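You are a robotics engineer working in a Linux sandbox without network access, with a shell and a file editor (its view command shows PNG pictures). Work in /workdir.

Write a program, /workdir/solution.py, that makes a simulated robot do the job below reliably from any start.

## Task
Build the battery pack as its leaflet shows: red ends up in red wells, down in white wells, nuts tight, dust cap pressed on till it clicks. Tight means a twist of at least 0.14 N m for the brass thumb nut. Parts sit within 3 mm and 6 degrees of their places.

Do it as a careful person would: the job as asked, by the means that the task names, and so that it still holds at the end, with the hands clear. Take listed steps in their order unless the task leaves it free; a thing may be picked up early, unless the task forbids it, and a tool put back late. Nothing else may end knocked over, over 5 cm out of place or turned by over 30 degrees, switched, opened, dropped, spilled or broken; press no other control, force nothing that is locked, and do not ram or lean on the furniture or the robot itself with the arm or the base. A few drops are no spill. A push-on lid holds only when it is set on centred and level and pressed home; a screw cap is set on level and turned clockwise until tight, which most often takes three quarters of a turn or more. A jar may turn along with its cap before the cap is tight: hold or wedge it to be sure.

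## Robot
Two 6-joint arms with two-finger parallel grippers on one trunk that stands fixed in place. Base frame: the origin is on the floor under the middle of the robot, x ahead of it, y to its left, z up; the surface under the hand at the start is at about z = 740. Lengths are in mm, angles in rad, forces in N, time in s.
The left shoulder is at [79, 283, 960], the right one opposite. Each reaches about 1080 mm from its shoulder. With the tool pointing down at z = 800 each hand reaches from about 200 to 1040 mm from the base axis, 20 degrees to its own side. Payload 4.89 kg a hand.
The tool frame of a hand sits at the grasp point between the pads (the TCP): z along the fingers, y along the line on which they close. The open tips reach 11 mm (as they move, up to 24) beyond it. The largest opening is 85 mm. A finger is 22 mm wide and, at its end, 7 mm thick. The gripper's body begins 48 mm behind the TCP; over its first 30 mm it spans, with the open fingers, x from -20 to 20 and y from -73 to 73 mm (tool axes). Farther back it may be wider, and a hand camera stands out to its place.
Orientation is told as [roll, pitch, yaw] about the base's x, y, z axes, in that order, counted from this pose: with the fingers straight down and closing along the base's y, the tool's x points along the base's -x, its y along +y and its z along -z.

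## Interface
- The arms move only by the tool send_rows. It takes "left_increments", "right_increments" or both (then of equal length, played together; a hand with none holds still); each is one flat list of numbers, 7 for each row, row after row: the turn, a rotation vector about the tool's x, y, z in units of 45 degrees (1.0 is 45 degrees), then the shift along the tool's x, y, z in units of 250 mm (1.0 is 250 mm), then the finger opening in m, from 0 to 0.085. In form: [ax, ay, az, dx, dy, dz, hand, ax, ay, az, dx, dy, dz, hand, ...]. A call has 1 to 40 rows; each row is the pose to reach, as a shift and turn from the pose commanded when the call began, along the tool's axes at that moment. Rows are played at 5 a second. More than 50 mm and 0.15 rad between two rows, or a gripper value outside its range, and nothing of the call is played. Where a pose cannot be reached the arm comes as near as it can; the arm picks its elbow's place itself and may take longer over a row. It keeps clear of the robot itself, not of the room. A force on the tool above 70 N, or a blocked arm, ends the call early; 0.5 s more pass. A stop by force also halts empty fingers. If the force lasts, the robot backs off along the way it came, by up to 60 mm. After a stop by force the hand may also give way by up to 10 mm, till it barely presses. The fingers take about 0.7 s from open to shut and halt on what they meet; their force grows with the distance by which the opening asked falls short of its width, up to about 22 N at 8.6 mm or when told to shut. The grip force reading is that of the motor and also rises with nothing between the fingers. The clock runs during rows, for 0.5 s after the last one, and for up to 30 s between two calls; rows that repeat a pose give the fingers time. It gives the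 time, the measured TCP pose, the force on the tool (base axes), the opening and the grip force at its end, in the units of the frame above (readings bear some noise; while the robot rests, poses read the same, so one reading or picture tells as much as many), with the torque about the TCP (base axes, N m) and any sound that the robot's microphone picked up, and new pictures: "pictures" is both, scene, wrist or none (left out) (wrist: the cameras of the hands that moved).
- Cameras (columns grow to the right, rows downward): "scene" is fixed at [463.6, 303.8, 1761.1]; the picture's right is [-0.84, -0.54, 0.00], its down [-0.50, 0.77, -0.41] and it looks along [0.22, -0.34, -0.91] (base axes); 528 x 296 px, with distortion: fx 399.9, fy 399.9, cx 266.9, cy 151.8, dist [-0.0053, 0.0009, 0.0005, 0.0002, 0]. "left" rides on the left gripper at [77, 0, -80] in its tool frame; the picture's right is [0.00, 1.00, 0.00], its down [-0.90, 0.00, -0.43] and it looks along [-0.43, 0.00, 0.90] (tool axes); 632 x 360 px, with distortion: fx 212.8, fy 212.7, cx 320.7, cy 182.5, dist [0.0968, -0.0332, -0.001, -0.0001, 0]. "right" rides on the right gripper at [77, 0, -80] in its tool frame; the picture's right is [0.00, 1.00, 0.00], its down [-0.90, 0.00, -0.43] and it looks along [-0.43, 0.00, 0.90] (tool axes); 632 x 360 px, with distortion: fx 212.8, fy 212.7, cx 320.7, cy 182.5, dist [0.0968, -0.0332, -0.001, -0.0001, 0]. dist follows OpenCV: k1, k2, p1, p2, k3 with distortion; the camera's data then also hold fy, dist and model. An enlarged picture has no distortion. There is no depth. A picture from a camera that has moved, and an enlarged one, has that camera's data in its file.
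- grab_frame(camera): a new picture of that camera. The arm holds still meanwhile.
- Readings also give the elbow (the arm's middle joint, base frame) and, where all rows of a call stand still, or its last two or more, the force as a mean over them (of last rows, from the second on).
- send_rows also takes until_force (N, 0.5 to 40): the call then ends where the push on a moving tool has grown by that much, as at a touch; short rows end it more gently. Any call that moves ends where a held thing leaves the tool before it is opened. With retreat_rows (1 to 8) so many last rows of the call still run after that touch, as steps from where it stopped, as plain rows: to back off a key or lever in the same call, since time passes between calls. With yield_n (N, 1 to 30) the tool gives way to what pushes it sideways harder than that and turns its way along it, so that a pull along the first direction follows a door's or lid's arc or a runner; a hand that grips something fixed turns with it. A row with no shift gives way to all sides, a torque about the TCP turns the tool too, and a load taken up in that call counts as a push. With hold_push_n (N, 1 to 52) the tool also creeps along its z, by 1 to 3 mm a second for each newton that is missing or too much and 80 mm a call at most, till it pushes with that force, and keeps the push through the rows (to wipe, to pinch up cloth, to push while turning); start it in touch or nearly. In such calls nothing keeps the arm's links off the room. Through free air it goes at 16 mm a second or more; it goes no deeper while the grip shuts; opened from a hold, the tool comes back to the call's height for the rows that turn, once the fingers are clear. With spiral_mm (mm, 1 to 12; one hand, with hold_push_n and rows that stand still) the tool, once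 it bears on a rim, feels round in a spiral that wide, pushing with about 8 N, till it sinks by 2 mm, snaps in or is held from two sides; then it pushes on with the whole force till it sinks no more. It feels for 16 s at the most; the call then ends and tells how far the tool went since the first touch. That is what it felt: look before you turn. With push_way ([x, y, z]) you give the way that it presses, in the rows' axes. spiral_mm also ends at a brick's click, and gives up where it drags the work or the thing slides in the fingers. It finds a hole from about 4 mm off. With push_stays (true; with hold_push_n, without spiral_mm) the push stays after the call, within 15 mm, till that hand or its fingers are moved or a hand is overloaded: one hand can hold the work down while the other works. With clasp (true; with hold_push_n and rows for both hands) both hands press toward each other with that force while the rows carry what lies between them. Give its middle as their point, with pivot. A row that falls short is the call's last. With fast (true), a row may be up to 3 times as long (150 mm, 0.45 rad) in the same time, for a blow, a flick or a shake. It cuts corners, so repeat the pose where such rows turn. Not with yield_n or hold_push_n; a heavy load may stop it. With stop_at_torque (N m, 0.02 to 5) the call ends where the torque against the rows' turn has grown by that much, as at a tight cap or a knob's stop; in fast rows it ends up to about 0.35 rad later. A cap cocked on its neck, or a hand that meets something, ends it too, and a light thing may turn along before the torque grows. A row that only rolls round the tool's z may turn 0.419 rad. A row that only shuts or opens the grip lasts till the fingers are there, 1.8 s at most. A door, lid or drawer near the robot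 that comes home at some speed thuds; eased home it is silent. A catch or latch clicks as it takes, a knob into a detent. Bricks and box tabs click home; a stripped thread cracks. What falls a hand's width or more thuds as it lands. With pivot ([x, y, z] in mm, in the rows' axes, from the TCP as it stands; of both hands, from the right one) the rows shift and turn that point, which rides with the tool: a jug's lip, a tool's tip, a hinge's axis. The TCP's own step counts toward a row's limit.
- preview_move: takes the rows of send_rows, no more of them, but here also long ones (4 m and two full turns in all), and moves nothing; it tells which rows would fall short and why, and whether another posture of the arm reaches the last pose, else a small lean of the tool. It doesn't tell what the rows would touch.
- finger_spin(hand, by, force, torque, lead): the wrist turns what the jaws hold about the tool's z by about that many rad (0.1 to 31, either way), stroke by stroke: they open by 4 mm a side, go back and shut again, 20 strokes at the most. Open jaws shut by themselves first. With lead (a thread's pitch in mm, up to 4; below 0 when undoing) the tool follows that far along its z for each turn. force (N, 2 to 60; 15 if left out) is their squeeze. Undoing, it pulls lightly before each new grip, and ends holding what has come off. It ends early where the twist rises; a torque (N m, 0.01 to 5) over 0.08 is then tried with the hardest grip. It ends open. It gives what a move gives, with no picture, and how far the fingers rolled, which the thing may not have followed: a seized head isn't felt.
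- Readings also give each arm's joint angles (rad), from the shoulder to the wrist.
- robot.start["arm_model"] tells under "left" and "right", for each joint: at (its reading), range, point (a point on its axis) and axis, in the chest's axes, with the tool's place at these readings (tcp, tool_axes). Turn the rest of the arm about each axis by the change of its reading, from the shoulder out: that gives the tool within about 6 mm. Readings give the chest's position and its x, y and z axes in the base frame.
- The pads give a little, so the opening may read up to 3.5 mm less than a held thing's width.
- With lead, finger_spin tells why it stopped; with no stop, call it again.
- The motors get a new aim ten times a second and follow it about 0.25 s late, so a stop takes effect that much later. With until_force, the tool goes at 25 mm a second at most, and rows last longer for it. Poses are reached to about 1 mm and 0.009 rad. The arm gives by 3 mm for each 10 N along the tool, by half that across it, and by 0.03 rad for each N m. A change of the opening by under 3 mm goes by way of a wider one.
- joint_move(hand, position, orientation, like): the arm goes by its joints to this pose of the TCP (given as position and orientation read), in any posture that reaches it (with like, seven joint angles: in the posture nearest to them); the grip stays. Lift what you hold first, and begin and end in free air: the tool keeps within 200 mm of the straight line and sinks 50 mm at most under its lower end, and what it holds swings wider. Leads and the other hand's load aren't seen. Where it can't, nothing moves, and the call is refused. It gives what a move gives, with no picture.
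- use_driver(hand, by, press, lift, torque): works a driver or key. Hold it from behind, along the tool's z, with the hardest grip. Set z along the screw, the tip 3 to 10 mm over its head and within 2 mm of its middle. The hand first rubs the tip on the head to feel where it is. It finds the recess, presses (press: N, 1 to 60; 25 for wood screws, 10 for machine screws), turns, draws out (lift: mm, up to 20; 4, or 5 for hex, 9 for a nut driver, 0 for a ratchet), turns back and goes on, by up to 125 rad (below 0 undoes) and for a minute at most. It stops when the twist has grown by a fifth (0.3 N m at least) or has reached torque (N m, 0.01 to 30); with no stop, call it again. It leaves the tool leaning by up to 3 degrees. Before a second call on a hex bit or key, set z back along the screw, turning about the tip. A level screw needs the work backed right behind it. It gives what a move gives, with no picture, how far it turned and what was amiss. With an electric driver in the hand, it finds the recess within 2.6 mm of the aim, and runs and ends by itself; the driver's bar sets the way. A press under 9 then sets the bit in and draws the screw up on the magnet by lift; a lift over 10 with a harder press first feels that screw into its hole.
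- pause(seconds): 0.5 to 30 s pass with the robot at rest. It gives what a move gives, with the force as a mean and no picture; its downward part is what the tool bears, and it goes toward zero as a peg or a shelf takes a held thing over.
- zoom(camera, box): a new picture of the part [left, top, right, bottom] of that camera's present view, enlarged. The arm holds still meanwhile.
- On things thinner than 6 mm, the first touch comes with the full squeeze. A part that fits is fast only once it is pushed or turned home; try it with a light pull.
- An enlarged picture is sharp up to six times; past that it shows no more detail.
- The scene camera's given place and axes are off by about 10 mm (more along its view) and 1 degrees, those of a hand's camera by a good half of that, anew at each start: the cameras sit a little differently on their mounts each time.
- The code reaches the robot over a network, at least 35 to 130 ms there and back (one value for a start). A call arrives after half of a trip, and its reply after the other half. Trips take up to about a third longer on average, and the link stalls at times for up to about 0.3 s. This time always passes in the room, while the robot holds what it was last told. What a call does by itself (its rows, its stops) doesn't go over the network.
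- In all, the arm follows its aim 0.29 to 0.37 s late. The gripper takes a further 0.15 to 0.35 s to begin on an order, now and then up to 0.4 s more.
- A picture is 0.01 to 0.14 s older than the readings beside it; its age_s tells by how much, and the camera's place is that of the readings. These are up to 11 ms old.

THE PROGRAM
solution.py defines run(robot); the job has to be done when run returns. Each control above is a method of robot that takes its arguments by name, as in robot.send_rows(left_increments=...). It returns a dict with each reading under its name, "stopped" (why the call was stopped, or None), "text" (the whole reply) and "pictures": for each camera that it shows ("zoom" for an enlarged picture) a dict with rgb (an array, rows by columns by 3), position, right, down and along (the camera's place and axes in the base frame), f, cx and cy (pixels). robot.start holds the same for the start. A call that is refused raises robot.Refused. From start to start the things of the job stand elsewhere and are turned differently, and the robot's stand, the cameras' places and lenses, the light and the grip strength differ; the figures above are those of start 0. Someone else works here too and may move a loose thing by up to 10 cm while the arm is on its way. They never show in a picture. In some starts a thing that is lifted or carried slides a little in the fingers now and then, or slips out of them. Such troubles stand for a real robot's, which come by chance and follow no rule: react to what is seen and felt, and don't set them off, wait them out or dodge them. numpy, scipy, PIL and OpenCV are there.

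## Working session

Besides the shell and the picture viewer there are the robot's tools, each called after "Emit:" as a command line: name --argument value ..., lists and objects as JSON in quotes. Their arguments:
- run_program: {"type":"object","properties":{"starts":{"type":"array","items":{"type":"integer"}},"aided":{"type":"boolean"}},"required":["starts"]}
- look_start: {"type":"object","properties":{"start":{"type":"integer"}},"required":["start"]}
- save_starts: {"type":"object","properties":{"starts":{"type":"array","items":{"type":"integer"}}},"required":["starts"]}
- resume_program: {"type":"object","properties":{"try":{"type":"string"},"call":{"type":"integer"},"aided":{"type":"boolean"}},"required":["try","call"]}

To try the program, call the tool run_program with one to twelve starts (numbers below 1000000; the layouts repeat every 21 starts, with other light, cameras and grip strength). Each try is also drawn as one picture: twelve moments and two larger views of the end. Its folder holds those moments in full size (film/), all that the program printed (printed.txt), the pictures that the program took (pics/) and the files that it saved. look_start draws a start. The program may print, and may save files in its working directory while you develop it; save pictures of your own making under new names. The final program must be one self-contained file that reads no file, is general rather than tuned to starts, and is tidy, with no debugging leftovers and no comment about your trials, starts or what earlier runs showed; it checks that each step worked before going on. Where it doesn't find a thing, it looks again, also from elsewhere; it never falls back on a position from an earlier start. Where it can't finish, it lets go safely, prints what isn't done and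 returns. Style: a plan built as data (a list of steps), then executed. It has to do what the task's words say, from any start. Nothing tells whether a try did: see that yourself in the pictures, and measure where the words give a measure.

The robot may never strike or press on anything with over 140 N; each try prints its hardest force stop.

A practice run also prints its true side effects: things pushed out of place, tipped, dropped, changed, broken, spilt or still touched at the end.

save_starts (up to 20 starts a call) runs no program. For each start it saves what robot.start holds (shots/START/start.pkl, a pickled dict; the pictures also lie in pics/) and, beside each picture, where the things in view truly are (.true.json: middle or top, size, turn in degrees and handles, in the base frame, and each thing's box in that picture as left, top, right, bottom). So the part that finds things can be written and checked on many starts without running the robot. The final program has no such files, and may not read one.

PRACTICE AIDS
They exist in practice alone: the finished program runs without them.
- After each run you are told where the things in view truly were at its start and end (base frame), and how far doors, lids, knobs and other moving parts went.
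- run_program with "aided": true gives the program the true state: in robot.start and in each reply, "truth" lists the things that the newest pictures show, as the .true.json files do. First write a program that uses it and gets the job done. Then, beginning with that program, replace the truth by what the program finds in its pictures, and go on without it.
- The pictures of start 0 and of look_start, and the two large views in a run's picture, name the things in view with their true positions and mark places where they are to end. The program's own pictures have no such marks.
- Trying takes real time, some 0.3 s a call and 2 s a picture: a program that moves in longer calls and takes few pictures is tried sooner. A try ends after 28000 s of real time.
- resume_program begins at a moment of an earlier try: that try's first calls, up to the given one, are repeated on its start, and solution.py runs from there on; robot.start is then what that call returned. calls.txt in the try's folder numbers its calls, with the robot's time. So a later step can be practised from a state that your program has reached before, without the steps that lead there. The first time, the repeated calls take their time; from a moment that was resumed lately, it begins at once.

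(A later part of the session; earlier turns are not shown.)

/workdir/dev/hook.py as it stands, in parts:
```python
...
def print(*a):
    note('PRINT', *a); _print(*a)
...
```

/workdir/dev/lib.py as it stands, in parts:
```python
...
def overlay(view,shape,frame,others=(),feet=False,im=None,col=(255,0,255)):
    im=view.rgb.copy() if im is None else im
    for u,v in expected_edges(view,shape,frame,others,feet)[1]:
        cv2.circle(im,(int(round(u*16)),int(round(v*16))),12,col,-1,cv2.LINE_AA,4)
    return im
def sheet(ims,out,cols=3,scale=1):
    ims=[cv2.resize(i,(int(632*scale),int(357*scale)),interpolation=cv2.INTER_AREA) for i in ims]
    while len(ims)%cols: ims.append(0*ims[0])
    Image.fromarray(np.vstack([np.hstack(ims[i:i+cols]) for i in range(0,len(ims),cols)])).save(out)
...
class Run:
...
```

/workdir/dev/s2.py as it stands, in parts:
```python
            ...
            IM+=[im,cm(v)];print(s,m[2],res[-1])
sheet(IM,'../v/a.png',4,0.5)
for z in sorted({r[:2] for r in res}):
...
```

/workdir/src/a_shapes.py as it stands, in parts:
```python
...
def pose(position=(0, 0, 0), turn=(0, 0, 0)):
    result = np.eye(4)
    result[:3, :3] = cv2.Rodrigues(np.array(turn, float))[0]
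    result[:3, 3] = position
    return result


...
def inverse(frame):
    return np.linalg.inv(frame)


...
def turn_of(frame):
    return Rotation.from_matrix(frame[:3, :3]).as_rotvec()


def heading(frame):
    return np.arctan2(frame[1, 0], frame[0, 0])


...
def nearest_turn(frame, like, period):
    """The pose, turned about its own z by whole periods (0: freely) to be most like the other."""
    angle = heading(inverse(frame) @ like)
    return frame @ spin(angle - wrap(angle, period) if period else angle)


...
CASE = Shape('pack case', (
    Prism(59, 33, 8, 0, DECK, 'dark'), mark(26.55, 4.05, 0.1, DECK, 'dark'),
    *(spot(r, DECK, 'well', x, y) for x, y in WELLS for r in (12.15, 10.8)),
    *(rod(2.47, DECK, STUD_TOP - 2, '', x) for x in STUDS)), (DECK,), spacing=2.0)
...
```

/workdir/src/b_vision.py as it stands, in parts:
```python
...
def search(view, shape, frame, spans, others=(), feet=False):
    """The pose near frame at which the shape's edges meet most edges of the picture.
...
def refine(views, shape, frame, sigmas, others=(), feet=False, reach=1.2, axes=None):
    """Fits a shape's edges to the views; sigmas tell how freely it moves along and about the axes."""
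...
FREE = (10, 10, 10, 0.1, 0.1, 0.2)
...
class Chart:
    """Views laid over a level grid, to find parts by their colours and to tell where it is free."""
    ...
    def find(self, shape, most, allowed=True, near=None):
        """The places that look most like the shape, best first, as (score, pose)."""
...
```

Emit:
run_program --starts '[0,1,2,4,5,8,9]' --aided true

```text
start 0: the program ran to its end; ended at 1521 s after 916 calls; force stops 0; side effects: none; picture: runs/013_start0/film.png
truly, at the start (base frame, mm): pack case middle [592.0, -43.0, 793.0], turned -91.0 degrees; purple cell middle [705.0, 77.0, 775.0], turned 111.0 degrees; purple cell middle [647.0, 202.0, 780.0], turned -40.0 degrees; purple cell middle [921.0, 244.0, 775.0], turned -111.0 degrees; purple cell middle [699.0, 254.0, 780.0], turned 60.0 degrees; purple cell middle [804.0, -11.0, 775.0], turned 31.0 degrees; purple cell middle [699.0, -34.0, 775.0], turned 39.0 degrees; green monitor board middle [857.0, 269.0, 777.0], turned -85.0 degrees; white sleeve middle [761.0, 32.0, 756.0], turned 12.0 degrees; white sleeve middle [800.0, 97.0, 756.0], turned -84.0 degrees; orange cell grid middle [718.0, -152.0, 744.0], turned -103.0 degrees; blue contact board middle [744.0, -332.0, 744.0], turned 40.0 degrees; grey pack lid middle [590.0, -225.0, 748.0], turned 33.0 degrees; brass thumb nut middle [854.0, -117.0, 746.0], turned 68.0 degrees; brass thumb nut middle [615.0, -323.0, 746.0], turned 56.0 degrees; red dust cap middle [681.0, 34.0, 747.0], turned 137.0 degrees
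truly, at the end (base frame, mm): pack case middle [592.0, -43.0, 793.0], turned -91.0 degrees; purple cell middle [575.0, -17.0, 780.0], turned 32.0 degrees; purple cell middle [611.0, -18.0, 780.0], turned -117.0 degrees; purple cell middle [610.0, -68.0, 780.0], turned -148.0 degrees; purple cell middle [575.0, -42.0, 780.0], turned -36.0 degrees; purple cell middle [610.0, -43.0, 780.0], turned 99.0 degrees; purple cell middle [574.0, -68.0, 780.0], turned -20.0 degrees; green monitor board middle [592.0, -43.0, 777.0], turned -91.0 degrees; white sleeve middle [592.0, -90.0, 776.0], turned -60.0 degrees; white sleeve middle [593.0, 5.0, 776.0], turned -161.0 degrees; orange cell grid middle [592.0, -43.0, 796.0], turned -91.0 degrees; blue contact board middle [672.0, -179.0, 749.0], turned 59.0 degrees; grey pack lid middle [590.0, -225.0, 748.0], turned 33.0 degrees; brass thumb nut middle [854.0, -117.0, 746.0], turned 68.0 degrees; brass thumb nut middle [615.0, -323.0, 746.0], turned 56.0 degrees; red dust cap middle [681.0, 34.0, 747.0], turned 137.0 degrees
contact board: the contact board slipped out of the fingers
contact board: no contact board could be taken up
contact board: no contact board could be taken up
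contact board: no contact board could be taken up
contact board: no contact board could be taken up
contact board: no contact board could be taken up

start 1: the program ran to its end; ended at 1575 s after 888 calls; force stops 0; side effects: none; picture: runs/013_start1/film.png
truly, at the start (base frame, mm): pack case middle [807.0, -30.0, 793.0], turned 14.0 degrees; purple cell middle [731.0, 71.0, 775.0], turned 57.0 degrees; purple cell middle [686.0, 211.0, 780.0], turned -41.0 degrees; purple cell middle [617.0, 248.0, 775.0], turned 127.0 degrees; purple cell middle [739.0, 262.0, 780.0], turned 59.0 degrees; purple cell middle [804.0, 59.0, 775.0], turned 38.0 degrees; purple cell middle [631.0, 98.0, 775.0], turned 0.0 degrees; green monitor board middle [851.0, 251.0, 777.0], turned -101.0 degrees; white sleeve middle [791.0, 291.0, 756.0], turned -146.0 degrees; white sleeve middle [678.0, 91.0, 756.0], turned 20.0 degrees; orange cell grid middle [658.0, -210.0, 744.0], turned -22.0 degrees; blue contact board middle [626.0, -18.0, 744.0], turned 176.0 degrees; grey pack lid middle [822.0, -145.0, 748.0], turned -159.0 degrees; brass thumb nut middle [624.0, -316.0, 746.0], turned -166.0 degrees; brass thumb nut middle [778.0, -391.0, 746.0], turned 64.0 degrees; red dust cap middle [824.0, -328.0, 747.0], turned -62.0 degrees
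truly, at the end (base frame, mm): pack case middle [807.0, -29.0, 793.0], turned 14.0 degrees; purple cell middle [811.0, -46.0, 780.0], turned -67.0 degrees; purple cell middle [778.0, -17.0, 780.0], turned -24.0 degrees; purple cell middle [787.0, -52.0, 780.0], turned 137.0 degrees; purple cell middle [827.0, -6.0, 780.0], turned 69.0 degrees; purple cell middle [803.0, -12.0, 780.0], turned 70.0 degrees; purple cell middle [835.0, -41.0, 780.0], turned -21.0 degrees; green monitor board middle [812.0, -49.0, 818.0], turned -166.0 degrees; white sleeve middle [791.0, 291.0, 756.0], turned -146.0 degrees; white sleeve middle [678.0, 91.0, 756.0], turned 20.0 degrees; orange cell grid middle [658.0, -210.0, 744.0], turned -22.0 degrees; blue contact board middle [626.0, -18.0, 744.0], turned 176.0 degrees; grey pack lid middle [822.0, -145.0, 748.0], turned -159.0 degrees; brass thumb nut middle [624.0, -316.0, 746.0], turned -166.0 degrees; brass thumb nut middle [778.0, -391.0, 746.0], turned 64.0 degrees; red dust cap middle [824.0, -328.0, 747.0], turned -62.0 degrees
cell 6: the cell does not go in
monitor board: the monitor board slipped out of the fingers
monitor board: no monitor board could be taken up
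monitor board: no monitor board could be taken up
monitor board: no monitor board could be taken up
monitor board: no monitor board could be taken up
monitor board: no monitor board could be taken up

start 2: the program ran to its end; ended at 1378 s after 594 calls; force stops 0; side effects: none; picture: runs/013_start2/film.png
truly, at the start (base frame, mm): pack case middle [637.0, -16.0, 793.0], turned -170.0 degrees; purple cell middle [823.0, -39.0, 775.0], turned -93.0 degrees; purple cell middle [701.0, 212.0, 780.0], turned -13.0 degrees; purple cell middle [963.0, 249.0, 775.0], turned 121.0 degrees; purple cell middle [723.0, 282.0, 780.0], turned 87.0 degrees; purple cell middle [749.0, 61.0, 775.0], turned -92.0 degrees; purple cell middle [846.0, 313.0, 775.0], turned -142.0 degrees; green monitor board middle [842.0, 236.0, 777.0], turned -84.0 degrees; white sleeve middle [802.0, 3.0, 756.0], turned -20.0 degrees; white sleeve middle [626.0, 50.0, 756.0], turned 89.0 degrees; orange cell grid middle [649.0, -166.0, 744.0], turned -89.0 degrees; blue contact board middle [807.0, -195.0, 744.0], turned -110.0 degrees; grey pack lid middle [901.0, -161.0, 748.0], turned -93.0 degrees; brass thumb nut middle [933.0, -306.0, 746.0], turned 169.0 degrees; brass thumb nut middle [584.0, -157.0, 746.0], turned -178.0 degrees; red dust cap middle [672.0, -364.0, 747.0], turned -94.0 degrees
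truly, at the end (base frame, mm): pack case middle [638.0, -15.0, 793.0], turned -172.0 degrees; purple cell middle [611.0, -1.0, 780.0], turned -96.0 degrees; purple cell middle [665.0, -29.0, 780.0], turned -3.0 degrees; purple cell middle [616.0, -36.0, 780.0], turned -93.0 degrees; purple cell middle [636.0, 3.0, 780.0], turned 95.0 degrees; purple cell middle [660.0, 7.0, 780.0], turned -70.0 degrees; purple cell middle [641.0, -32.0, 780.0], turned -161.0 degrees; green monitor board middle [638.0, -15.0, 777.0], turned 9.0 degrees; white sleeve middle [686.0, -7.0, 776.0], turned 9.0 degrees; white sleeve middle [591.0, -22.0, 776.0], turned 178.0 degrees; orange cell grid middle [638.0, -15.0, 796.0], turned 8.0 degrees; blue contact board middle [639.0, -15.0, 819.0], turned -172.0 degrees; grey pack lid middle [638.0, -15.0, 831.0], turned 8.0 degrees; brass thumb nut middle [591.0, -22.0, 837.0], turned -167.0 degrees; brass thumb nut middle [686.0, -8.0, 837.0], turned 93.0 degrees; red dust cap middle [638.0, -15.0, 838.0], turned 8.0 degrees

start 4: the program ran to its end; ended at 1419 s after 628 calls; force stops 0; side effects: none; picture: runs/013_start4/film.png
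truly, at the start (base frame, mm): pack case middle [718.0, 31.0, 793.0], turned 1.0 degrees; purple cell middle [707.0, 112.0, 775.0], turned -105.0 degrees; purple cell middle [534.0, 288.0, 780.0], turned -23.0 degrees; purple cell middle [604.0, -20.0, 775.0], turned -120.0 degrees; purple cell middle [569.0, 353.0, 780.0], turned 77.0 degrees; purple cell middle [729.0, 225.0, 775.0], turned 43.0 degrees; purple cell middle [765.0, 128.0, 775.0], turned 86.0 degrees; green monitor board middle [745.0, 375.0, 777.0], turned -91.0 degrees; white sleeve middle [504.0, 121.0, 756.0], turned 96.0 degrees; white sleeve middle [692.0, -41.0, 756.0], turned 114.0 degrees; orange cell grid middle [477.0, -153.0, 744.0], turned -142.0 degrees; blue contact board middle [716.0, -146.0, 744.0], turned -122.0 degrees; grey pack lid middle [855.0, -215.0, 748.0], turned -137.0 degrees; brass thumb nut middle [634.0, 173.0, 746.0], turned 105.0 degrees; brass thumb nut middle [512.0, -60.0, 746.0], turned 89.0 degrees; red dust cap middle [637.0, -268.0, 747.0], turned 171.0 degrees
truly, at the end (base frame, mm): pack case middle [719.0, 31.0, 793.0], turned 0.0 degrees; purple cell middle [744.0, 49.0, 780.0], turned 55.0 degrees; purple cell middle [719.0, 13.0, 780.0], turned -24.0 degrees; purple cell middle [744.0, 13.0, 780.0], turned -145.0 degrees; purple cell middle [695.0, 49.0, 780.0], turned 56.0 degrees; purple cell middle [719.0, 49.0, 780.0], turned 41.0 degrees; purple cell middle [694.0, 13.0, 780.0], turned 101.0 degrees; green monitor board middle [720.0, 31.0, 777.0], turned -180.0 degrees; white sleeve middle [672.0, 31.0, 776.0], turned 108.0 degrees; white sleeve middle [767.0, 31.0, 776.0], turned -146.0 degrees; orange cell grid middle [719.0, 31.0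, 796.0], turned 0.0 degrees; blue contact board middle [719.0, 31.0, 819.0], turned 180.0 degrees; grey pack lid middle [719.0, 31.0, 831.0], turned -180.0 degrees; brass thumb nut middle [671.0, 31.0, 837.0], turned -10.0 degrees; brass thumb nut middle [767.0, 31.0, 837.0], turned 63.0 degrees; red dust cap middle [719.0, 31.0, 838.0], turned -180.0 degrees
cell 6: the cell slipped out of the fingers

start 5: the program ran to its end; ended at 1358 s after 577 calls; force stops 0; side effects: none; picture: runs/013_start5/film.png
truly, at the start (base frame, mm): pack case middle [704.0, -35.0, 793.0], turned -125.0 degrees; purple cell middle [538.0, -12.0, 775.0], turned -18.0 degrees; purple cell middle [555.0, 164.0, 780.0], turned -65.0 degrees; purple cell middle [583.0, -77.0, 775.0], turned -43.0 degrees; purple cell middle [624.0, 189.0, 780.0], turned 35.0 degrees; purple cell middle [614.0, 14.0, 775.0], turned -102.0 degrees; purple cell middle [756.0, 142.0, 775.0], turned -6.0 degrees; green monitor board middle [849.0, 194.0, 777.0], turned -97.0 degrees; white sleeve middle [702.0, 236.0, 756.0], turned -96.0 degrees; white sleeve middle [683.0, 74.0, 756.0], turned 52.0 degrees; orange cell grid middle [688.0, -430.0, 744.0], turned -113.0 degrees; blue contact board middle [676.0, -210.0, 744.0], turned -105.0 degrees; grey pack lid middle [829.0, -220.0, 748.0], turned -87.0 degrees; brass thumb nut middle [874.0, -343.0, 746.0], turned 91.0 degrees; brass thumb nut middle [820.0, -41.0, 746.0], turned -110.0 degrees; red dust cap middle [481.0, -385.0, 747.0], turned 10.0 degrees
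truly, at the end (base frame, mm): pack case middle [703.0, -35.0, 793.0], turned -126.0 degrees; purple cell middle [703.0, -4.0, 780.0], turned 66.0 degrees; purple cell middle [689.0, -25.0, 780.0], turned -3.0 degrees; purple cell middle [703.0, -66.0, 780.0], turned 110.0 degrees; purple cell middle [733.0, -25.0, 780.0], turned 27.0 degrees; purple cell middle [675.0, -45.0, 780.0], turned -73.0 degrees; purple cell middle [718.0, -46.0, 780.0], turned 67.0 degrees; green monitor board middle [703.0, -35.0, 777.0], turned -125.0 degrees; white sleeve middle [731.0, 4.0, 776.0], turned -46.0 degrees; white sleeve middle [675.0, -74.0, 776.0], turned 132.0 degrees; orange cell grid middle [703.0, -35.0, 796.0], turned -126.0 degrees; blue contact board middle [703.0, -35.0, 819.0], turned -126.0 degrees; grey pack lid middle [704.0, -35.0, 831.0], turned 55.0 degrees; brass thumb nut middle [675.0, -74.0, 837.0], turned 161.0 degrees; brass thumb nut middle [731.0, 4.0, 837.0], turned -116.0 degrees; red dust cap middle [704.0, -35.0, 838.0], turned -125.0 degrees

start 8: the program ran to its end; ended at 1696 s after 778 calls; force stops 0; side effects: none; picture: runs/013_start8/film.png
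truly, at the start (base frame, mm): pack case middle [696.0, 107.0, 793.0], turned 16.0 degrees; purple cell middle [817.0, 113.0, 775.0], turned -167.0 degrees; purple cell middle [751.0, 317.0, 780.0], turned -55.0 degrees; purple cell middle [1041.0, 423.0, 775.0], turned 123.0 degrees; purple cell middle [815.0, 354.0, 780.0], turned 45.0 degrees; purple cell middle [926.0, 56.0, 775.0], turned -146.0 degrees; purple cell middle [819.0, 164.0, 775.0], turned -101.0 degrees; green monitor board middle [901.0, 392.0, 777.0], turned -87.0 degrees; white sleeve middle [825.0, 57.0, 756.0], turned -164.0 degrees; white sleeve middle [904.0, 134.0, 756.0], turned 180.0 degrees; orange cell grid middle [791.0, -92.0, 744.0], turned 128.0 degrees; blue contact board middle [961.0, -46.0, 744.0], turned 73.0 degrees; grey pack lid middle [925.0, -297.0, 748.0], turned -145.0 degrees; brass thumb nut middle [832.0, 0.0, 746.0], turned 3.0 degrees; brass thumb nut middle [879.0, 59.0, 746.0], turned 157.0 degrees; red dust cap middle [885.0, -85.0, 747.0], turned 9.0 degrees
truly, at the end (base frame, mm): pack case middle [696.0, 106.0, 793.0], turned 13.0 degrees; purple cell middle [692.0, 123.0, 780.0], turned -87.0 degrees; purple cell middle [716.0, 129.0, 780.0], turned -45.0 degrees; purple cell middle [675.0, 82.0, 780.0], turned 108.0 degrees; purple cell middle [668.0, 117.0, 780.0], turned 13.0 degrees; purple cell middle [724.0, 94.0, 780.0], turned -113.0 degrees; purple cell middle [700.0, 88.0, 780.0], turned 94.0 degrees; green monitor board middle [695.0, 106.0, 777.0], turned -167.0 degrees; white sleeve middle [649.0, 95.0, 776.0], turned -132.0 degrees; white sleeve middle [742.0, 117.0, 776.0], turned -156.0 degrees; orange cell grid middle [695.0, 105.0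, 796.0], turned -167.0 degrees; blue contact board middle [696.0, 106.0, 819.0], turned -167.0 degrees; grey pack lid middle [696.0, 106.0, 831.0], turned -167.0 degrees; brass thumb nut middle [649.0, 95.0, 837.0], turned -153.0 degrees; brass thumb nut middle [742.0, 117.0, 837.0], turned -178.0 degrees; red dust cap middle [696.0, 105.0, 838.0], turned 13.0 degrees
contact board: the fingers did not close on the contact board
contact board: the fingers did not close on the contact board
contact board: the contact board slipped out of the fingers
contact board: the fingers did not close on the contact board

start 9: the program ran to its end; ended at 122 s after 60 calls; force stops 0; side effects: none; picture: runs/013_start9/film.png
truly, at the start (base frame, mm): pack case middle [531.0, -43.0, 793.0], turned -112.0 degrees; purple cell middle [703.0, 273.0, 775.0], turned -7.0 degrees; purple cell middle [583.0, 144.0, 780.0], turned -19.0 degrees; purple cell middle [751.0, -76.0, 775.0], turned 19.0 degrees; purple cell middle [613.0, 211.0, 780.0], turned 81.0 degrees; purple cell middle [637.0, -79.0, 775.0], turned -28.0 degrees; purple cell middle [616.0, -130.0, 775.0], turned -105.0 degrees; green monitor board middle [731.0, 169.0, 777.0], turned -97.0 degrees; white sleeve middle [832.0, 249.0, 756.0], turned 135.0 degrees; white sleeve middle [740.0, 235.0, 756.0], turned 33.0 degrees; orange cell grid middle [666.0, -427.0, 744.0], turned -88.0 degrees; blue contact board middle [481.0, -189.0, 744.0], turned 154.0 degrees; grey pack lid middle [685.0, -208.0, 748.0], turned -95.0 degrees; brass thumb nut middle [720.0, -299.0, 746.0], turned -11.0 degrees; brass thumb nut middle [593.0, -303.0, 746.0], turned -179.0 degrees; red dust cap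 middle [661.0, -324.0, 747.0], turned -22.0 degrees
truly, at the end (base frame, mm): pack case middle [531.0, -43.0, 793.0], turned -112.0 degrees; purple cell middle [703.0, 273.0, 775.0], turned -7.0 degrees; purple cell middle [583.0, 144.0, 780.0], turned -19.0 degrees; purple cell middle [751.0, -76.0, 775.0], turned 19.0 degrees; purple cell middle [613.0, 211.0, 780.0], turned 81.0 degrees; purple cell middle [637.0, -79.0, 775.0], turned -28.0 degrees; purple cell middle [616.0, -130.0, 775.0], turned -105.0 degrees; green monitor board middle [731.0, 169.0, 777.0], turned -97.0 degrees; white sleeve middle [832.0, 249.0, 756.0], turned 135.0 degrees; white sleeve middle [740.0, 235.0, 756.0], turned 33.0 degrees; orange cell grid middle [666.0, -427.0, 744.0], turned -88.0 degrees; blue contact board middle [481.0, -189.0, 744.0], turned 154.0 degrees; grey pack lid middle [685.0, -208.0, 748.0], turned -95.0 degrees; brass thumb nut middle [720.0, -299.0, 746.0], turned -11.0 degrees; brass thumb nut middle [593.0, -303.0, 746.0], turned -179.0 degrees; red dust cap middle [661.0, -324.0, 747.0], turned -22.0 degrees
 plan = prepare(robot)
                  ~~~~~~~^^^^^^^
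  File "solution.py", line 1661, in prepare
    bench.survey()
    ~~~~~~~~~~~~^^
  File "solution.py", line 1732, in _survey2
    _survey(self)
    ~~~~~~~^^^^^^
  File "solution.py", line 1031, in survey
    self.find_case(views)
    ~~~~~~~~~~~~~~^^^^^^^
  File "solution.py", line 1058, in find_case
    guess = calibrate(looks, [nearest_turn(g, guess, np.pi) for g in guesses])
  File "solution.py", line 1722, in calibrate
    case = _cal(views, guesses); c = views[0].camera
  File "solution.py", line 613, in calibrate
    raise Trouble('the pictures of the case do not agree')
<run_path>.Trouble: the pictures of the case do not agree
```

```bash
cd /workdir
for s in 2 4 5 8; do echo "--- $s"; awk '/== lid/{f=1} f' runs/013_start$s/log.txt | grep -E "spin|resists|truth|pressed|tamp|SOUND|seated" | sed -e 's/stopped in row . (.* hand): the torque grew.*measured one/TQ/; s/the twist at the wrist rose to the torque asked for/ROSE/' | cut -c1-170; done | head -80; grep -h -B3 -A2 DROP runs/013_start*/log.txt | grep -v STOP | cut -c1-130
```

```text
--- 2
 832.1 c450 #77 v94 seated sup 0.95/281 at [638.22 -14.97 822.45] d [-0.   -0.4  -0.55] [ 0.08 -0.   -0.  ]
 832.1 c450 truth [('case', 638, -15, 793, -171, 0), (' lid', 638, -15, 831, 9, 0)]
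 934.1 c474 spin 31 0.06 18.326 None [685.9  -6.4 862. ]
 995.0 c475 spin 15.446121026090267 0.06 15.446 None [686.2  -6.  860.7]
 999.8 c480 #83 v100 seated sup 0.92/113 at [686.68  -6.46 831.17] d [ 0.07 -0.04  0.17] [0.14 0.22 0.01]
 999.8 c480 truth [('case', 639, -14, 793, -171, 0), (' lid', 639, -14, 831, 9, 0), (' nut', 686, -6, 837, 43, 0)]
1111.7 c511 spin 31 0.06 18.326 None [590.3 -21.9 859.5]
1174.4 c512 spin 15.446121026090267 0.06 15.446 None [590.6 -20.7 857.7]
1179.2 c517 #89 v106 seated sup 0.83/113 at [591.14 -21.98 830.93] d [ 0.02 -0.01 -0.07] [0.14 0.27 0.02]
1179.2 c517 truth [('case', 638, -14, 793, -171, 0), (' lid', 638, -15, 831, 9, 0), (' nut', 590, -22, 837, 57, 0), (' nut', 685, -7, 837, 42, 0)]
1218.4 c523 spin 12 0.06 3.508 ROSE [590.3 -21.4 858.5]
1223.4 c527 truth [('case', 638, -15, 793, -171, 0), (' lid', 637, -15, 832, 9, 0), (' nut', 590, -22, 837, -166, 0), (' nut', 685, -7, 837, 42, 0)]
1258.3 c533 spin 12 0.19 4.468 ROSE [685.6  -7.9 857.5]
1260.8 c535 resists TQ 0.01232298270950956 [ 0.   -0.06 -0.14] 22.1 33.8
1267.2 c540 truth [('case', 638, -15, 793, -172, 0), (' lid', 638, -15, 831, 8, 0), (' nut', 590, -22, 837, -167, 0), (' nut', 685, -8, 837, 105, 0)]
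1289.6 c546 spin 12 0.19 0.017 ROSE [589.6 -21.8 858.7]
1292.2 c548 resists TQ 0.0030000000000000677 [-0.01 -0.01 -0.19] 21.5 33.7
1298.5 c553 truth [('case', 638, -15, 793, -172, 0), (' lid', 638, -15, 831, 8, 0), (' nut', 590, -22, 837, -167, 0), (' nut', 685, -8, 837, 105, 0)]
1318.2 c559 spin 12 0.19 0.017 ROSE [685.3  -7.7 860.1]
1320.6 c561 resists TQ 0.008000000000000028 [ 0.01  0.03 -0.16] 22.2 34.0
1326.9 c566 truth [('case', 638, -15, 793, -172, 0), (' lid', 638, -15, 831, 8, 0), (' nut', 590, -22, 837, -167, 0), (' nut', 685, -8, 837, 93, 0)]
1364.7 c586 SOUND heard snap
1364.7 c586 pressed [-0.02 -0.16 -0.8 ] [-6.1 -1.2 23. ]
1371.5 c592 #103 v120 seated sup 1.00/123 at [638.53 -15.05 831.12] d [-0.    0.25  0.12] [ 0.1   0.   -0.11]
1371.5 c592 truth [('case', 638, -15, 793, -172, 0), (' lid', 638, -15, 831, 8, 0), (' nut', 591, -22, 837, -167, 0), (' nut', 686, -8, 837, 93, 0), (' cap', 638, -15, 83
--- 4
 868.4 c486 #81 v108 seated sup 0.88/280 at [718.05  31.33 822.28] d [ 0.    0.34 -0.72] [-0.26  0.    0.05]
 868.4 c486 truth [('case', 718, 31, 793, 1, 0), (' lid', 718, 32, 831, -179, 0)]
 964.0 c508 spin 31 0.06 18.326 None [670.1  28.6 862. ]
1026.8 c509 spin 15.446121026090267 0.06 15.446 None [670.2  29.4 859.6]
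1031.8 c514 #87 v114 seated sup 0.86/112 at [670.38  28.85 830.83] d [-0.09  0.24 -0.17] [0.33 0.12 0.03]
1031.8 c514 truth [('case', 718, 31, 793, 2, 0), (' lid', 718, 31, 831, -178, 0), (' nut', 670, 29, 837, -58, 0)]
1142.8 c541 spin 31 0.06 18.326 None [767.   32.6 861.5]
1204.2 c542 spin 15.446121026090267 0.06 15.446 None [767.3  31.3 859.6]
1209.0 c547 #93 v120 seated sup 0.97/111 at [766.6   30.84 830.25] d [-0.02  0.01 -0.75] [0.05 0.11 0.  ]
1209.0 c547 truth [('case', 719, 31, 793, 0, 0), (' lid', 719, 31, 831, -179, 0), (' nut', 671, 31, 837, -59, 0), (' nut', 767, 31, 837, -72, 0)]
1253.2 c555 spin 12 0.06 3.456 ROSE [767.4  30.9 858. ]
1258.0 c559 truth [('case', 719, 31, 793, 0, 0), (' lid', 720, 31, 832, -180, 0), (' nut', 671, 31, 837, -59, 0), (' nut', 767, 31, 837, 66, 0)]
1295.2 c565 spin 12 0.19 4.433 ROSE [670.9  30.9 857.1]
1297.8 c567 resists TQ 0.01010296902450348 [ 0.    0.   -0.12] 21.9 44.0
1304.2 c572 truth [('case', 719, 31, 793, 0, 0), (' lid', 719, 31, 831, 180, 0), (' nut', 671, 31, 837, 6, 0), (' nut', 767, 31, 837, 67, 0)]
1326.6 c578 spin 12 0.19 0.0 ROSE [767.5  30.8 858.8]
1329.2 c580 resists TQ 0.012999999999999894 [-0.01  0.   -0.21] 21.7 43.5
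1335.5 c585 truth [('case', 719, 31, 793, 0, 0), (' lid', 719, 31, 831, -180, 0), (' nut', 671, 31, 837, 7, 0), (' nut', 767, 31, 837, 63, 0)]
1356.4 c591 spin 12 0.19 0.017 ROSE [671.5  30.4 857.9]
1359.0 c593 resists TQ 0.0120000000000002 [-0.02  0.02 -0.14] 21.7 43.6
1366.1 c598 truth [('case', 719, 31, 793, 0, 0), (' lid', 719, 31, 831, -180, 0), (' nut', 671, 31, 837, -10, 0), (' nut', 767, 31, 837, 63, 0)]
1405.4 c620 SOUND heard snap
1405.4 c620 pressed [ 0.21  0.23 -0.4 ] [-1.  0.  2.]
1412.1 c626 #107 v134 seated sup 1.00/121 at [718.85  30.94 830.54] d [ 0.   -0.05 -0.46] [-0.14 -0.    0.15]
1412.1 c626 truth [('case', 719, 31, 793, 0, 0), (' lid', 719, 31, 831, -180, 0), (' nut', 671, 31, 837, -10, 0), (' nut', 767, 31, 837, 63, 0), (' cap', 719, 31, 838, -1
--- 5
 796.3 c436 #73 v90 seated sup 0.79/275 at [704.4  -36.56 822.99] d [-0.   -0.26 -0.01] [-0.13  0.    0.27]
 796.3 c436 truth [('case', 704, -36, 793, -125, 0), (' lid', 704, -36, 831, 55, 0)]
 906.4 c463 spin 31 0.06 18.326 None [731.7   3.6 860.6]
 968.1 c464 spin 15.446121026090267 0.06 15.446 None [732.3   4.3 859.5]
 973.0 c469 #79 v96 seated sup 0.75/115 at [731.82   3.49 831.14] d [0.1  0.18 0.15] [-0.56  0.31  0.  ]
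 973.0 c469 truth [('case', 705, -35, 793, -125, 0), (' lid', 705, -35, 831, 56, 0), (' nut', 732, 4, 837, 139, 0)]
1081.3 c493 spin 31 0.06 18.326 None [675.8 -74.  862.5]
1142.4 c494 spin 15.446121026090267 0.06 15.446 None [674.7 -74.2 862.3]
1147.7 c499 #85 v102 seated sup 0.84/118 at [675.51 -74.09 831.09] d [-0.13  0.72  0.08] [ 0.36  0.06 -0.02]
1147.7 c499 truth [('case', 703, -35, 793, -126, 0), (' lid', 704, -35, 831, 54, 0), (' nut', 675, -74, 837, 14, 0), (' nut', 731, 4, 837, 138, 0)]
1185.3 c505 spin 12 0.06 3.019 ROSE [675.2 -74.1 858.4]
1190.6 c509 truth [('case', 703, -35, 793, -126, 0), (' lid', 703, -35, 832, 54, 0), (' nut', 675, -74, 837, 162, 0), (' nut', 731, 4, 837, 138, 0)]
1226.7 c515 spin 12 0.19 3.456 ROSE [731.4   3.9 857.6]
1229.2 c517 resists TQ 0.012043587005872465 [ 0.03  0.   -0.16] 21.4 38.9
1235.5 c522 truth [('case', 703, -35, 793, -126, 0), (' lid', 703, -35, 831, 54, 0), (' nut', 675, -74, 837, 162, 0), (' nut', 731, 4, 837, -99, 0)]
1256.0 c528 spin 12 0.19 0.017 ROSE [675.4 -74.1 858.6]
1258.4 c530 resists TQ 0.007000000000000126 [-0.02  0.01 -0.17] 22.0 38.3
1264.8 c535 truth [('case', 703, -35, 793, -126, 0), (' lid', 703, -35, 831, 55, 0), (' nut', 675, -74, 837, 161, 0), (' nut', 731, 4, 837, -99, 0)]
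1285.8 c541 spin 12 0.19 0.0 ROSE [731.7   4.  858.5]
1288.3 c543 resists TQ 0.008000000000000122 [ 0.    0.   -0.17] 21.9 39.4
1294.6 c548 truth [('case', 703, -35, 793, -126, 0), (' lid', 703, -35, 831, 55, 0), (' nut', 675, -74, 837, 161, 0), (' nut', 731, 4, 837, -116, 0)]
1345.3 c569 SOUND heard snap
1345.3 c569 pressed [ 0.57  0.03 -0.8 ] [0.4 0.  0.7]
1351.9 c575 #99 v116 seated sup 0.88/123 at [703.67 -34.99 831.79] d [0.   0.11 0.79] [-0.08  0.    0.14]
1351.9 c575 truth [('case', 703, -35, 793, -126, 0), (' lid', 704, -35, 831, 55, 0), (' nut', 675, -74, 837, 161, 0), (' nut', 731, 4, 837, -116, 0), (' cap', 704, -35, 8
--- 8
1086.5 c606 #102 v135 seated sup 0.84/280 at [696.46 106.83 822.95] d [ 0.02  0.37 -0.05] [ 0.21 -0.01 -0.  ]
 697.4 c356 gap 58.0 [-0.1  0.  21.1] [-0.19  0.29 21.3 ]
 704.6 c359 SOUND heard thud
 704.6 c359 DROP contact board [ 656.08 -165.24  868.6 ] 5.7 stopped in row 13 (right hand): the held thing left the tool; the com
 704.6 c359 PRINT contact board: the contact board slipped out of the fingers
 709.0 c362 #64 v81 case sup 0.91/234 at [592.44 -42.49 740.  ] d [ 0.07 -0.46 -0.  ] [-0.    0.    0.01]
--
 563.6 c304 gap 6.8 [-0.32  0.   83.21] [-0.28  1.17 84.7 ]
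 574.0 c309 #45 v62 grip sup 0.94/157 at [803.91 -28.67 858.82] d [-1.36  0.18  0.  ] [-0. -0. -0.]
 574.0 c310 #46 v63 case sup 0.92/298 at [806.52 -28.85 740.  ] d [ 0.01  0.09 -0.  ] [-0.    0.   -0.02]
 576.7 c312 DROP monitor board [807.01 -28.23 856.79] 0.0 stopped in row 3 (left hand): the held thing left the tool; the commande
 576.7 c312 PRINT monitor board: the monitor board slipped out of the fingers
 589.9 c318 #47 v65 case sup 0.63/343 at [806.57 -29.37 740.  ] d [-0.07 -0.52  0.  ] [-0. -0. -0.]
--
 362.6 c201 #32 v49 part 0.42 sup 0.88/241 at [706.99 112.33 740.  ] d [0.99 0.33 0.  ] [-0.    0.    8.83]
 366.5 c204 #33 v50 near 0.87 [0. 0.] sup 0.87/241 at [706.99 112.32 740.  ] d [ 0.01 -0.01  0.  ] [-0.    0.   15.78]
 372.1 c207 gap 21.4 [ 0.61  0.   75.7 ] [ 0.66 -0.09 75.9 ]
 376.1 c209 DROP cell [705.64 112.32 860.2 ] 0.0 None
 376.1 c209 PRINT cell 6: the cell slipped out of the fingers
 380.0 c212 #34 v51 case sup 0.90/486 at [718.06  30.48 740.  ] d [-0.15  0.03 -0.  ] [ 0.   -0.    0.02]
--
 841.7 c462 #80 v102 near 0.62 [0.49 0.24] sup 0.56/457 at [994.68 -24.97 740.  ] d [ 0.43 -0.77 -0.  ] [-0.   0.   0.1]
 847.3 c465 gap 74.4 [-19.48   0.    30.37] [-19.27  -0.28  31.48]
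 848.8 c466 DROP contact board [994.32 -25.42 753.06] 0.0 stopped in row 5 (left hand): the held thing left the tool; the commande
 848.8 c466 PRINT contact board: the contact board slipped out of the fingers
 855.2 c470 #81 v103 case sup 0.83/161 at [696.06 106.18 740.  ] d [-0.01  0.28  0.  ] [-0.    0.   -0.04]
```

```bash
cd /workdir && ls runs/013_start0/film | head -20; grep -A14 "== contact board" runs/013_start8/log.txt | cut -c1-150; awk '/== contact board/{f=1} /== lid/{f=0} f' runs/013_start8/log.txt | grep -E "grasp|gap" | cut -c1-120; cd dev; cat > c3.py <<'E'
from lib import *
np.set_printoptions(precision=2,suppress=True,linewidth=200)
R=Run('013_start9')
V=[R[i] for i in range(14,18)]
cam=V[0].camera;cam.error=np.eye(4)
guess=pose((530.9,-42.39,740),(0,0,np.radians(67.27)))
ims=[]
for v in V:
    g=nearest_turn(Chart([v],guess[:2,3],110).find(CASE,1)[0][1],guess,np.pi)
    g2=search(v,CASE,g,{0:(7.5,1.5),1:(7.5,1.5),2:(16,2),5:(0.12,0.03)})
    f=refine([v],CASE,refine([v],CASE,g2,FREE,reach=2.0).pose,FREE)
    print(g[:3,3],np.degrees(heading(g)),g2[:3,3],f.pose[:3,3],np.degrees(turn_of(f.pose)),f.support, v.e['tool'][:3,3], (inverse(v.e['tool'])@v.told)[:3,3], v.e['pic'].get('age_s'))
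    ims.append(overlay(v,CASE,f.pose))
R0=Run('013_start0');R1=Run('013_start1')
ims=[ims[2],R0[81].rgb,R1[65].rgb]+[np.array(Image.open(f'../runs/013_start8/o0{k}.jpg')) for k in (71,72,80)]
sheet(ims,'../v/a.png',3,0.7)
E
python3 c3.py
```

```text
00_0s.png
01_39s.png
02_105s.png
03_164s.png
04_234s.png
05_366s.png
06_515s.png
07_791s.png
08_929s.png
09_1085s.png
10_1341s.png
11_1521s.png
 765.1 c416 == contact board
 765.1 c416 grasp left contact board at [960. -46.] cost 29.8 yaw -0.24 lean 0.3 w 76
 780.2 c421 #71 v93 part 0.85 sup 0.93/466 at [960.46 -46.61 740.  ] d [-0.48 -0.6   0.  ] [-0.  -0.  -2.6]
 783.9 c424 #72 v94 near 0.58 [0.84 0.38] sup 0.62/446 at [961.38 -46.22 740.  ] d [ 0.64 -0.77 -0.  ] [-0.   -0.   -0.02]
 789.7 c427 gap 0.0 [-21.66   0.    27.22] [-18.29   2.48  36.35]
 793.6 c429 PRINT contact board: the fingers did not close on the contact board
 800.0 c433 #73 v95 case sup 0.87/163 at [696.25 106.18 740.  ] d [-0.45 -0.4  -0.  ] [-0.    0.    0.41]
 800.0 c433 grasp left contact board at [960.54 -46.6 ] cost 29.9 yaw -0.29 lean 0.3 w 76
 804.6 c436 #74 v96 part 0.79 sup 0.91/466 at [977.6  -35.81 740.  ] d [ 15.21 -13.27  -0.  ] [ 0.   -0.   -0.92]
 804.6 c436 grasp left contact board at [977.6  -35.81] cost 31.0 yaw -0.31 lean 0.45 w 76
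 809.9 c440 #75 v97 part 0.81 sup 0.95/466 at [977.09 -35.9  740.  ] d [-0.24  0.46  0.  ] [ 0.    0.   -0.07]
 813.6 c443 #76 v98 near 0.74 [0.48 0.22] sup 0.63/455 at [977.75 -35.71 740.  ] d [ 0.38 -0.57 -0.  ] [-0. -0. -0.]
 818.9 c446 STOP stopped in row 2 (left hand): the held thing left the tool; the commanded pose is now the measured one
 818.9 c446 gap 0.0 [-18.28   0.    30.11] [-13.11   0.14  38.38]
 822.1 c448 PRINT contact board: the fingers did not close on the contact board
 765.1 c416 grasp left contact board at [960. -46.] cost 29.8 yaw -0.24 lean 0.3 w 76
 789.7 c427 gap 0.0 [-21.66   0.    27.22] [-18.29   2.48  36.35]
 800.0 c433 grasp left contact board at [960.54 -46.6 ] cost 29.9 yaw -0.29 lean 0.3 w 76
 804.6 c436 grasp left contact board at [977.6  -35.81] cost 31.0 yaw -0.31 lean 0.45 w 76
 818.9 c446 gap 0.0 [-18.28   0.    30.11] [-13.11   0.14  38.38]
 828.4 c452 grasp left contact board at [977.27 -35.93] cost 31.0 yaw -0.31 lean 0.45 w 76
 833.0 c455 grasp left contact board at [993.51 -24.86] cost 31.0 yaw -0.31 lean 0.45 w 76
 847.3 c465 gap 74.4 [-19.48   0.    30.37] [-19.27  -0.28  31.48]
 905.0 c507 grasp left contact board at [996. -36.] cost 31.1 yaw -0.24 lean 0.45 w 76
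 928.6 c518 gap 0.0 [-18.47   0.    31.63] [-12.85  -2.1   40.13]
 938.8 c524 grasp left contact board at [996.17 -36.53] cost 31.1 yaw -0.27 lean 0.45 w 76
 943.6 c528 grasp right contact board at [1000.17  -62.53] cost 31.4 yaw -0.12 lean 0.45 w 76
 969.8 c540 gap 75.4 [-17.84   0.    30.07] [-17.69  -0.12  30.28]
 989.7 c547 grasp right contact board at [601. -52.] cost 0.9 yaw -0.52 lean 0 w 58
1007.2 c557 gap 58.2 [ 0.26  0.   20.8 ] [ 0.22 -0.71 20.9 ]
[532.9  -38.39 740.  ] 68.08518848519175 [529.9  -38.39 748.  ] [530.61 -38.95 746.73] [-0.23  0.09 67.49] 0.8909299655568312 [515.6 -42.7 990.2] [ 77.34   0.12 -78.65] 0.116
[534.9  -44.39 740.  ] 68.08518848519175 [534.9  -42.89 744.  ] [534.21 -42.41 746.27] [-0.09  0.2  67.4 ] 0.8161849710982659 [530.9 -27.9 905.2] [ 77.06  -0.33 -78.67] 0.098
[530.9  -38.39 740.  ] 68.08518848519175 [529.4  -39.89 742.  ] [529.98 -39.15 745.87] [-0.16  0.15 67.57] 0.876905041031653 [585.2 -41.9 904.8] [ 77.34   0.03 -78.47] 0.127
[526.9  -40.39 740.  ] 68.08518848519175 [526.9  -43.39 748.  ] [526.6  -42.65 746.75] [ 0.29 -0.07 67.54] 0.8390804597701149 [531.2 -57.  905.2] [ 76.92   0.47 -78.6 ] 0.123
```

View /workdir/v/a.png

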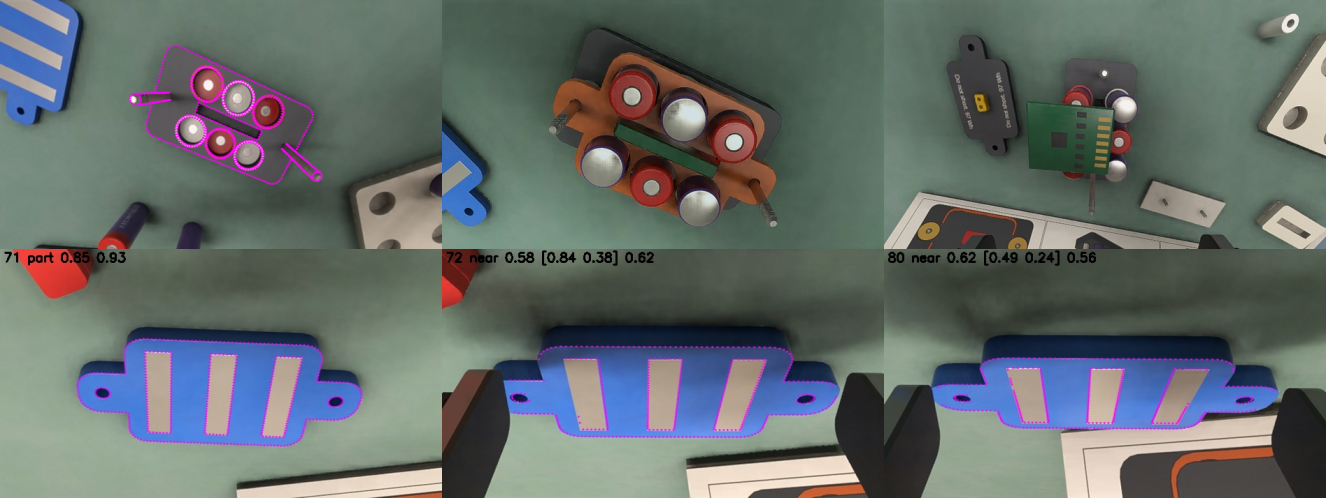

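```bash
cd /workdir && wc -l src/*.py dev/*.py
```

```text
   327 src/a_shapes.py
   405 src/b_vision.py
   183 src/c_hands.py
   270 src/d_bench.py
   395 src/e_skills.py
    91 src/f_plan.py
    11 dev/backside.py
    14 dev/c1.py
    13 dev/c2.py
    16 dev/c3.py
    11 dev/ed.py
    88 dev/explore1.py
    30 dev/g1.py
    41 dev/g2.py
    19 dev/g3.py
    73 dev/geo.py
    85 dev/hook.py
    50 dev/lib.py
    38 dev/nut1.py
    65 dev/nut2.py
    11 dev/probe.py
    24 dev/s1.py
    26 dev/s2.py
    21 dev/s3.py
    26 dev/t1.py
    22 dev/t2.py
    31 dev/t3.py
    14 dev/t4.py
    12 dev/t5.py
    17 dev/t6.py
     8 dev/t7.py
  2437 total
```

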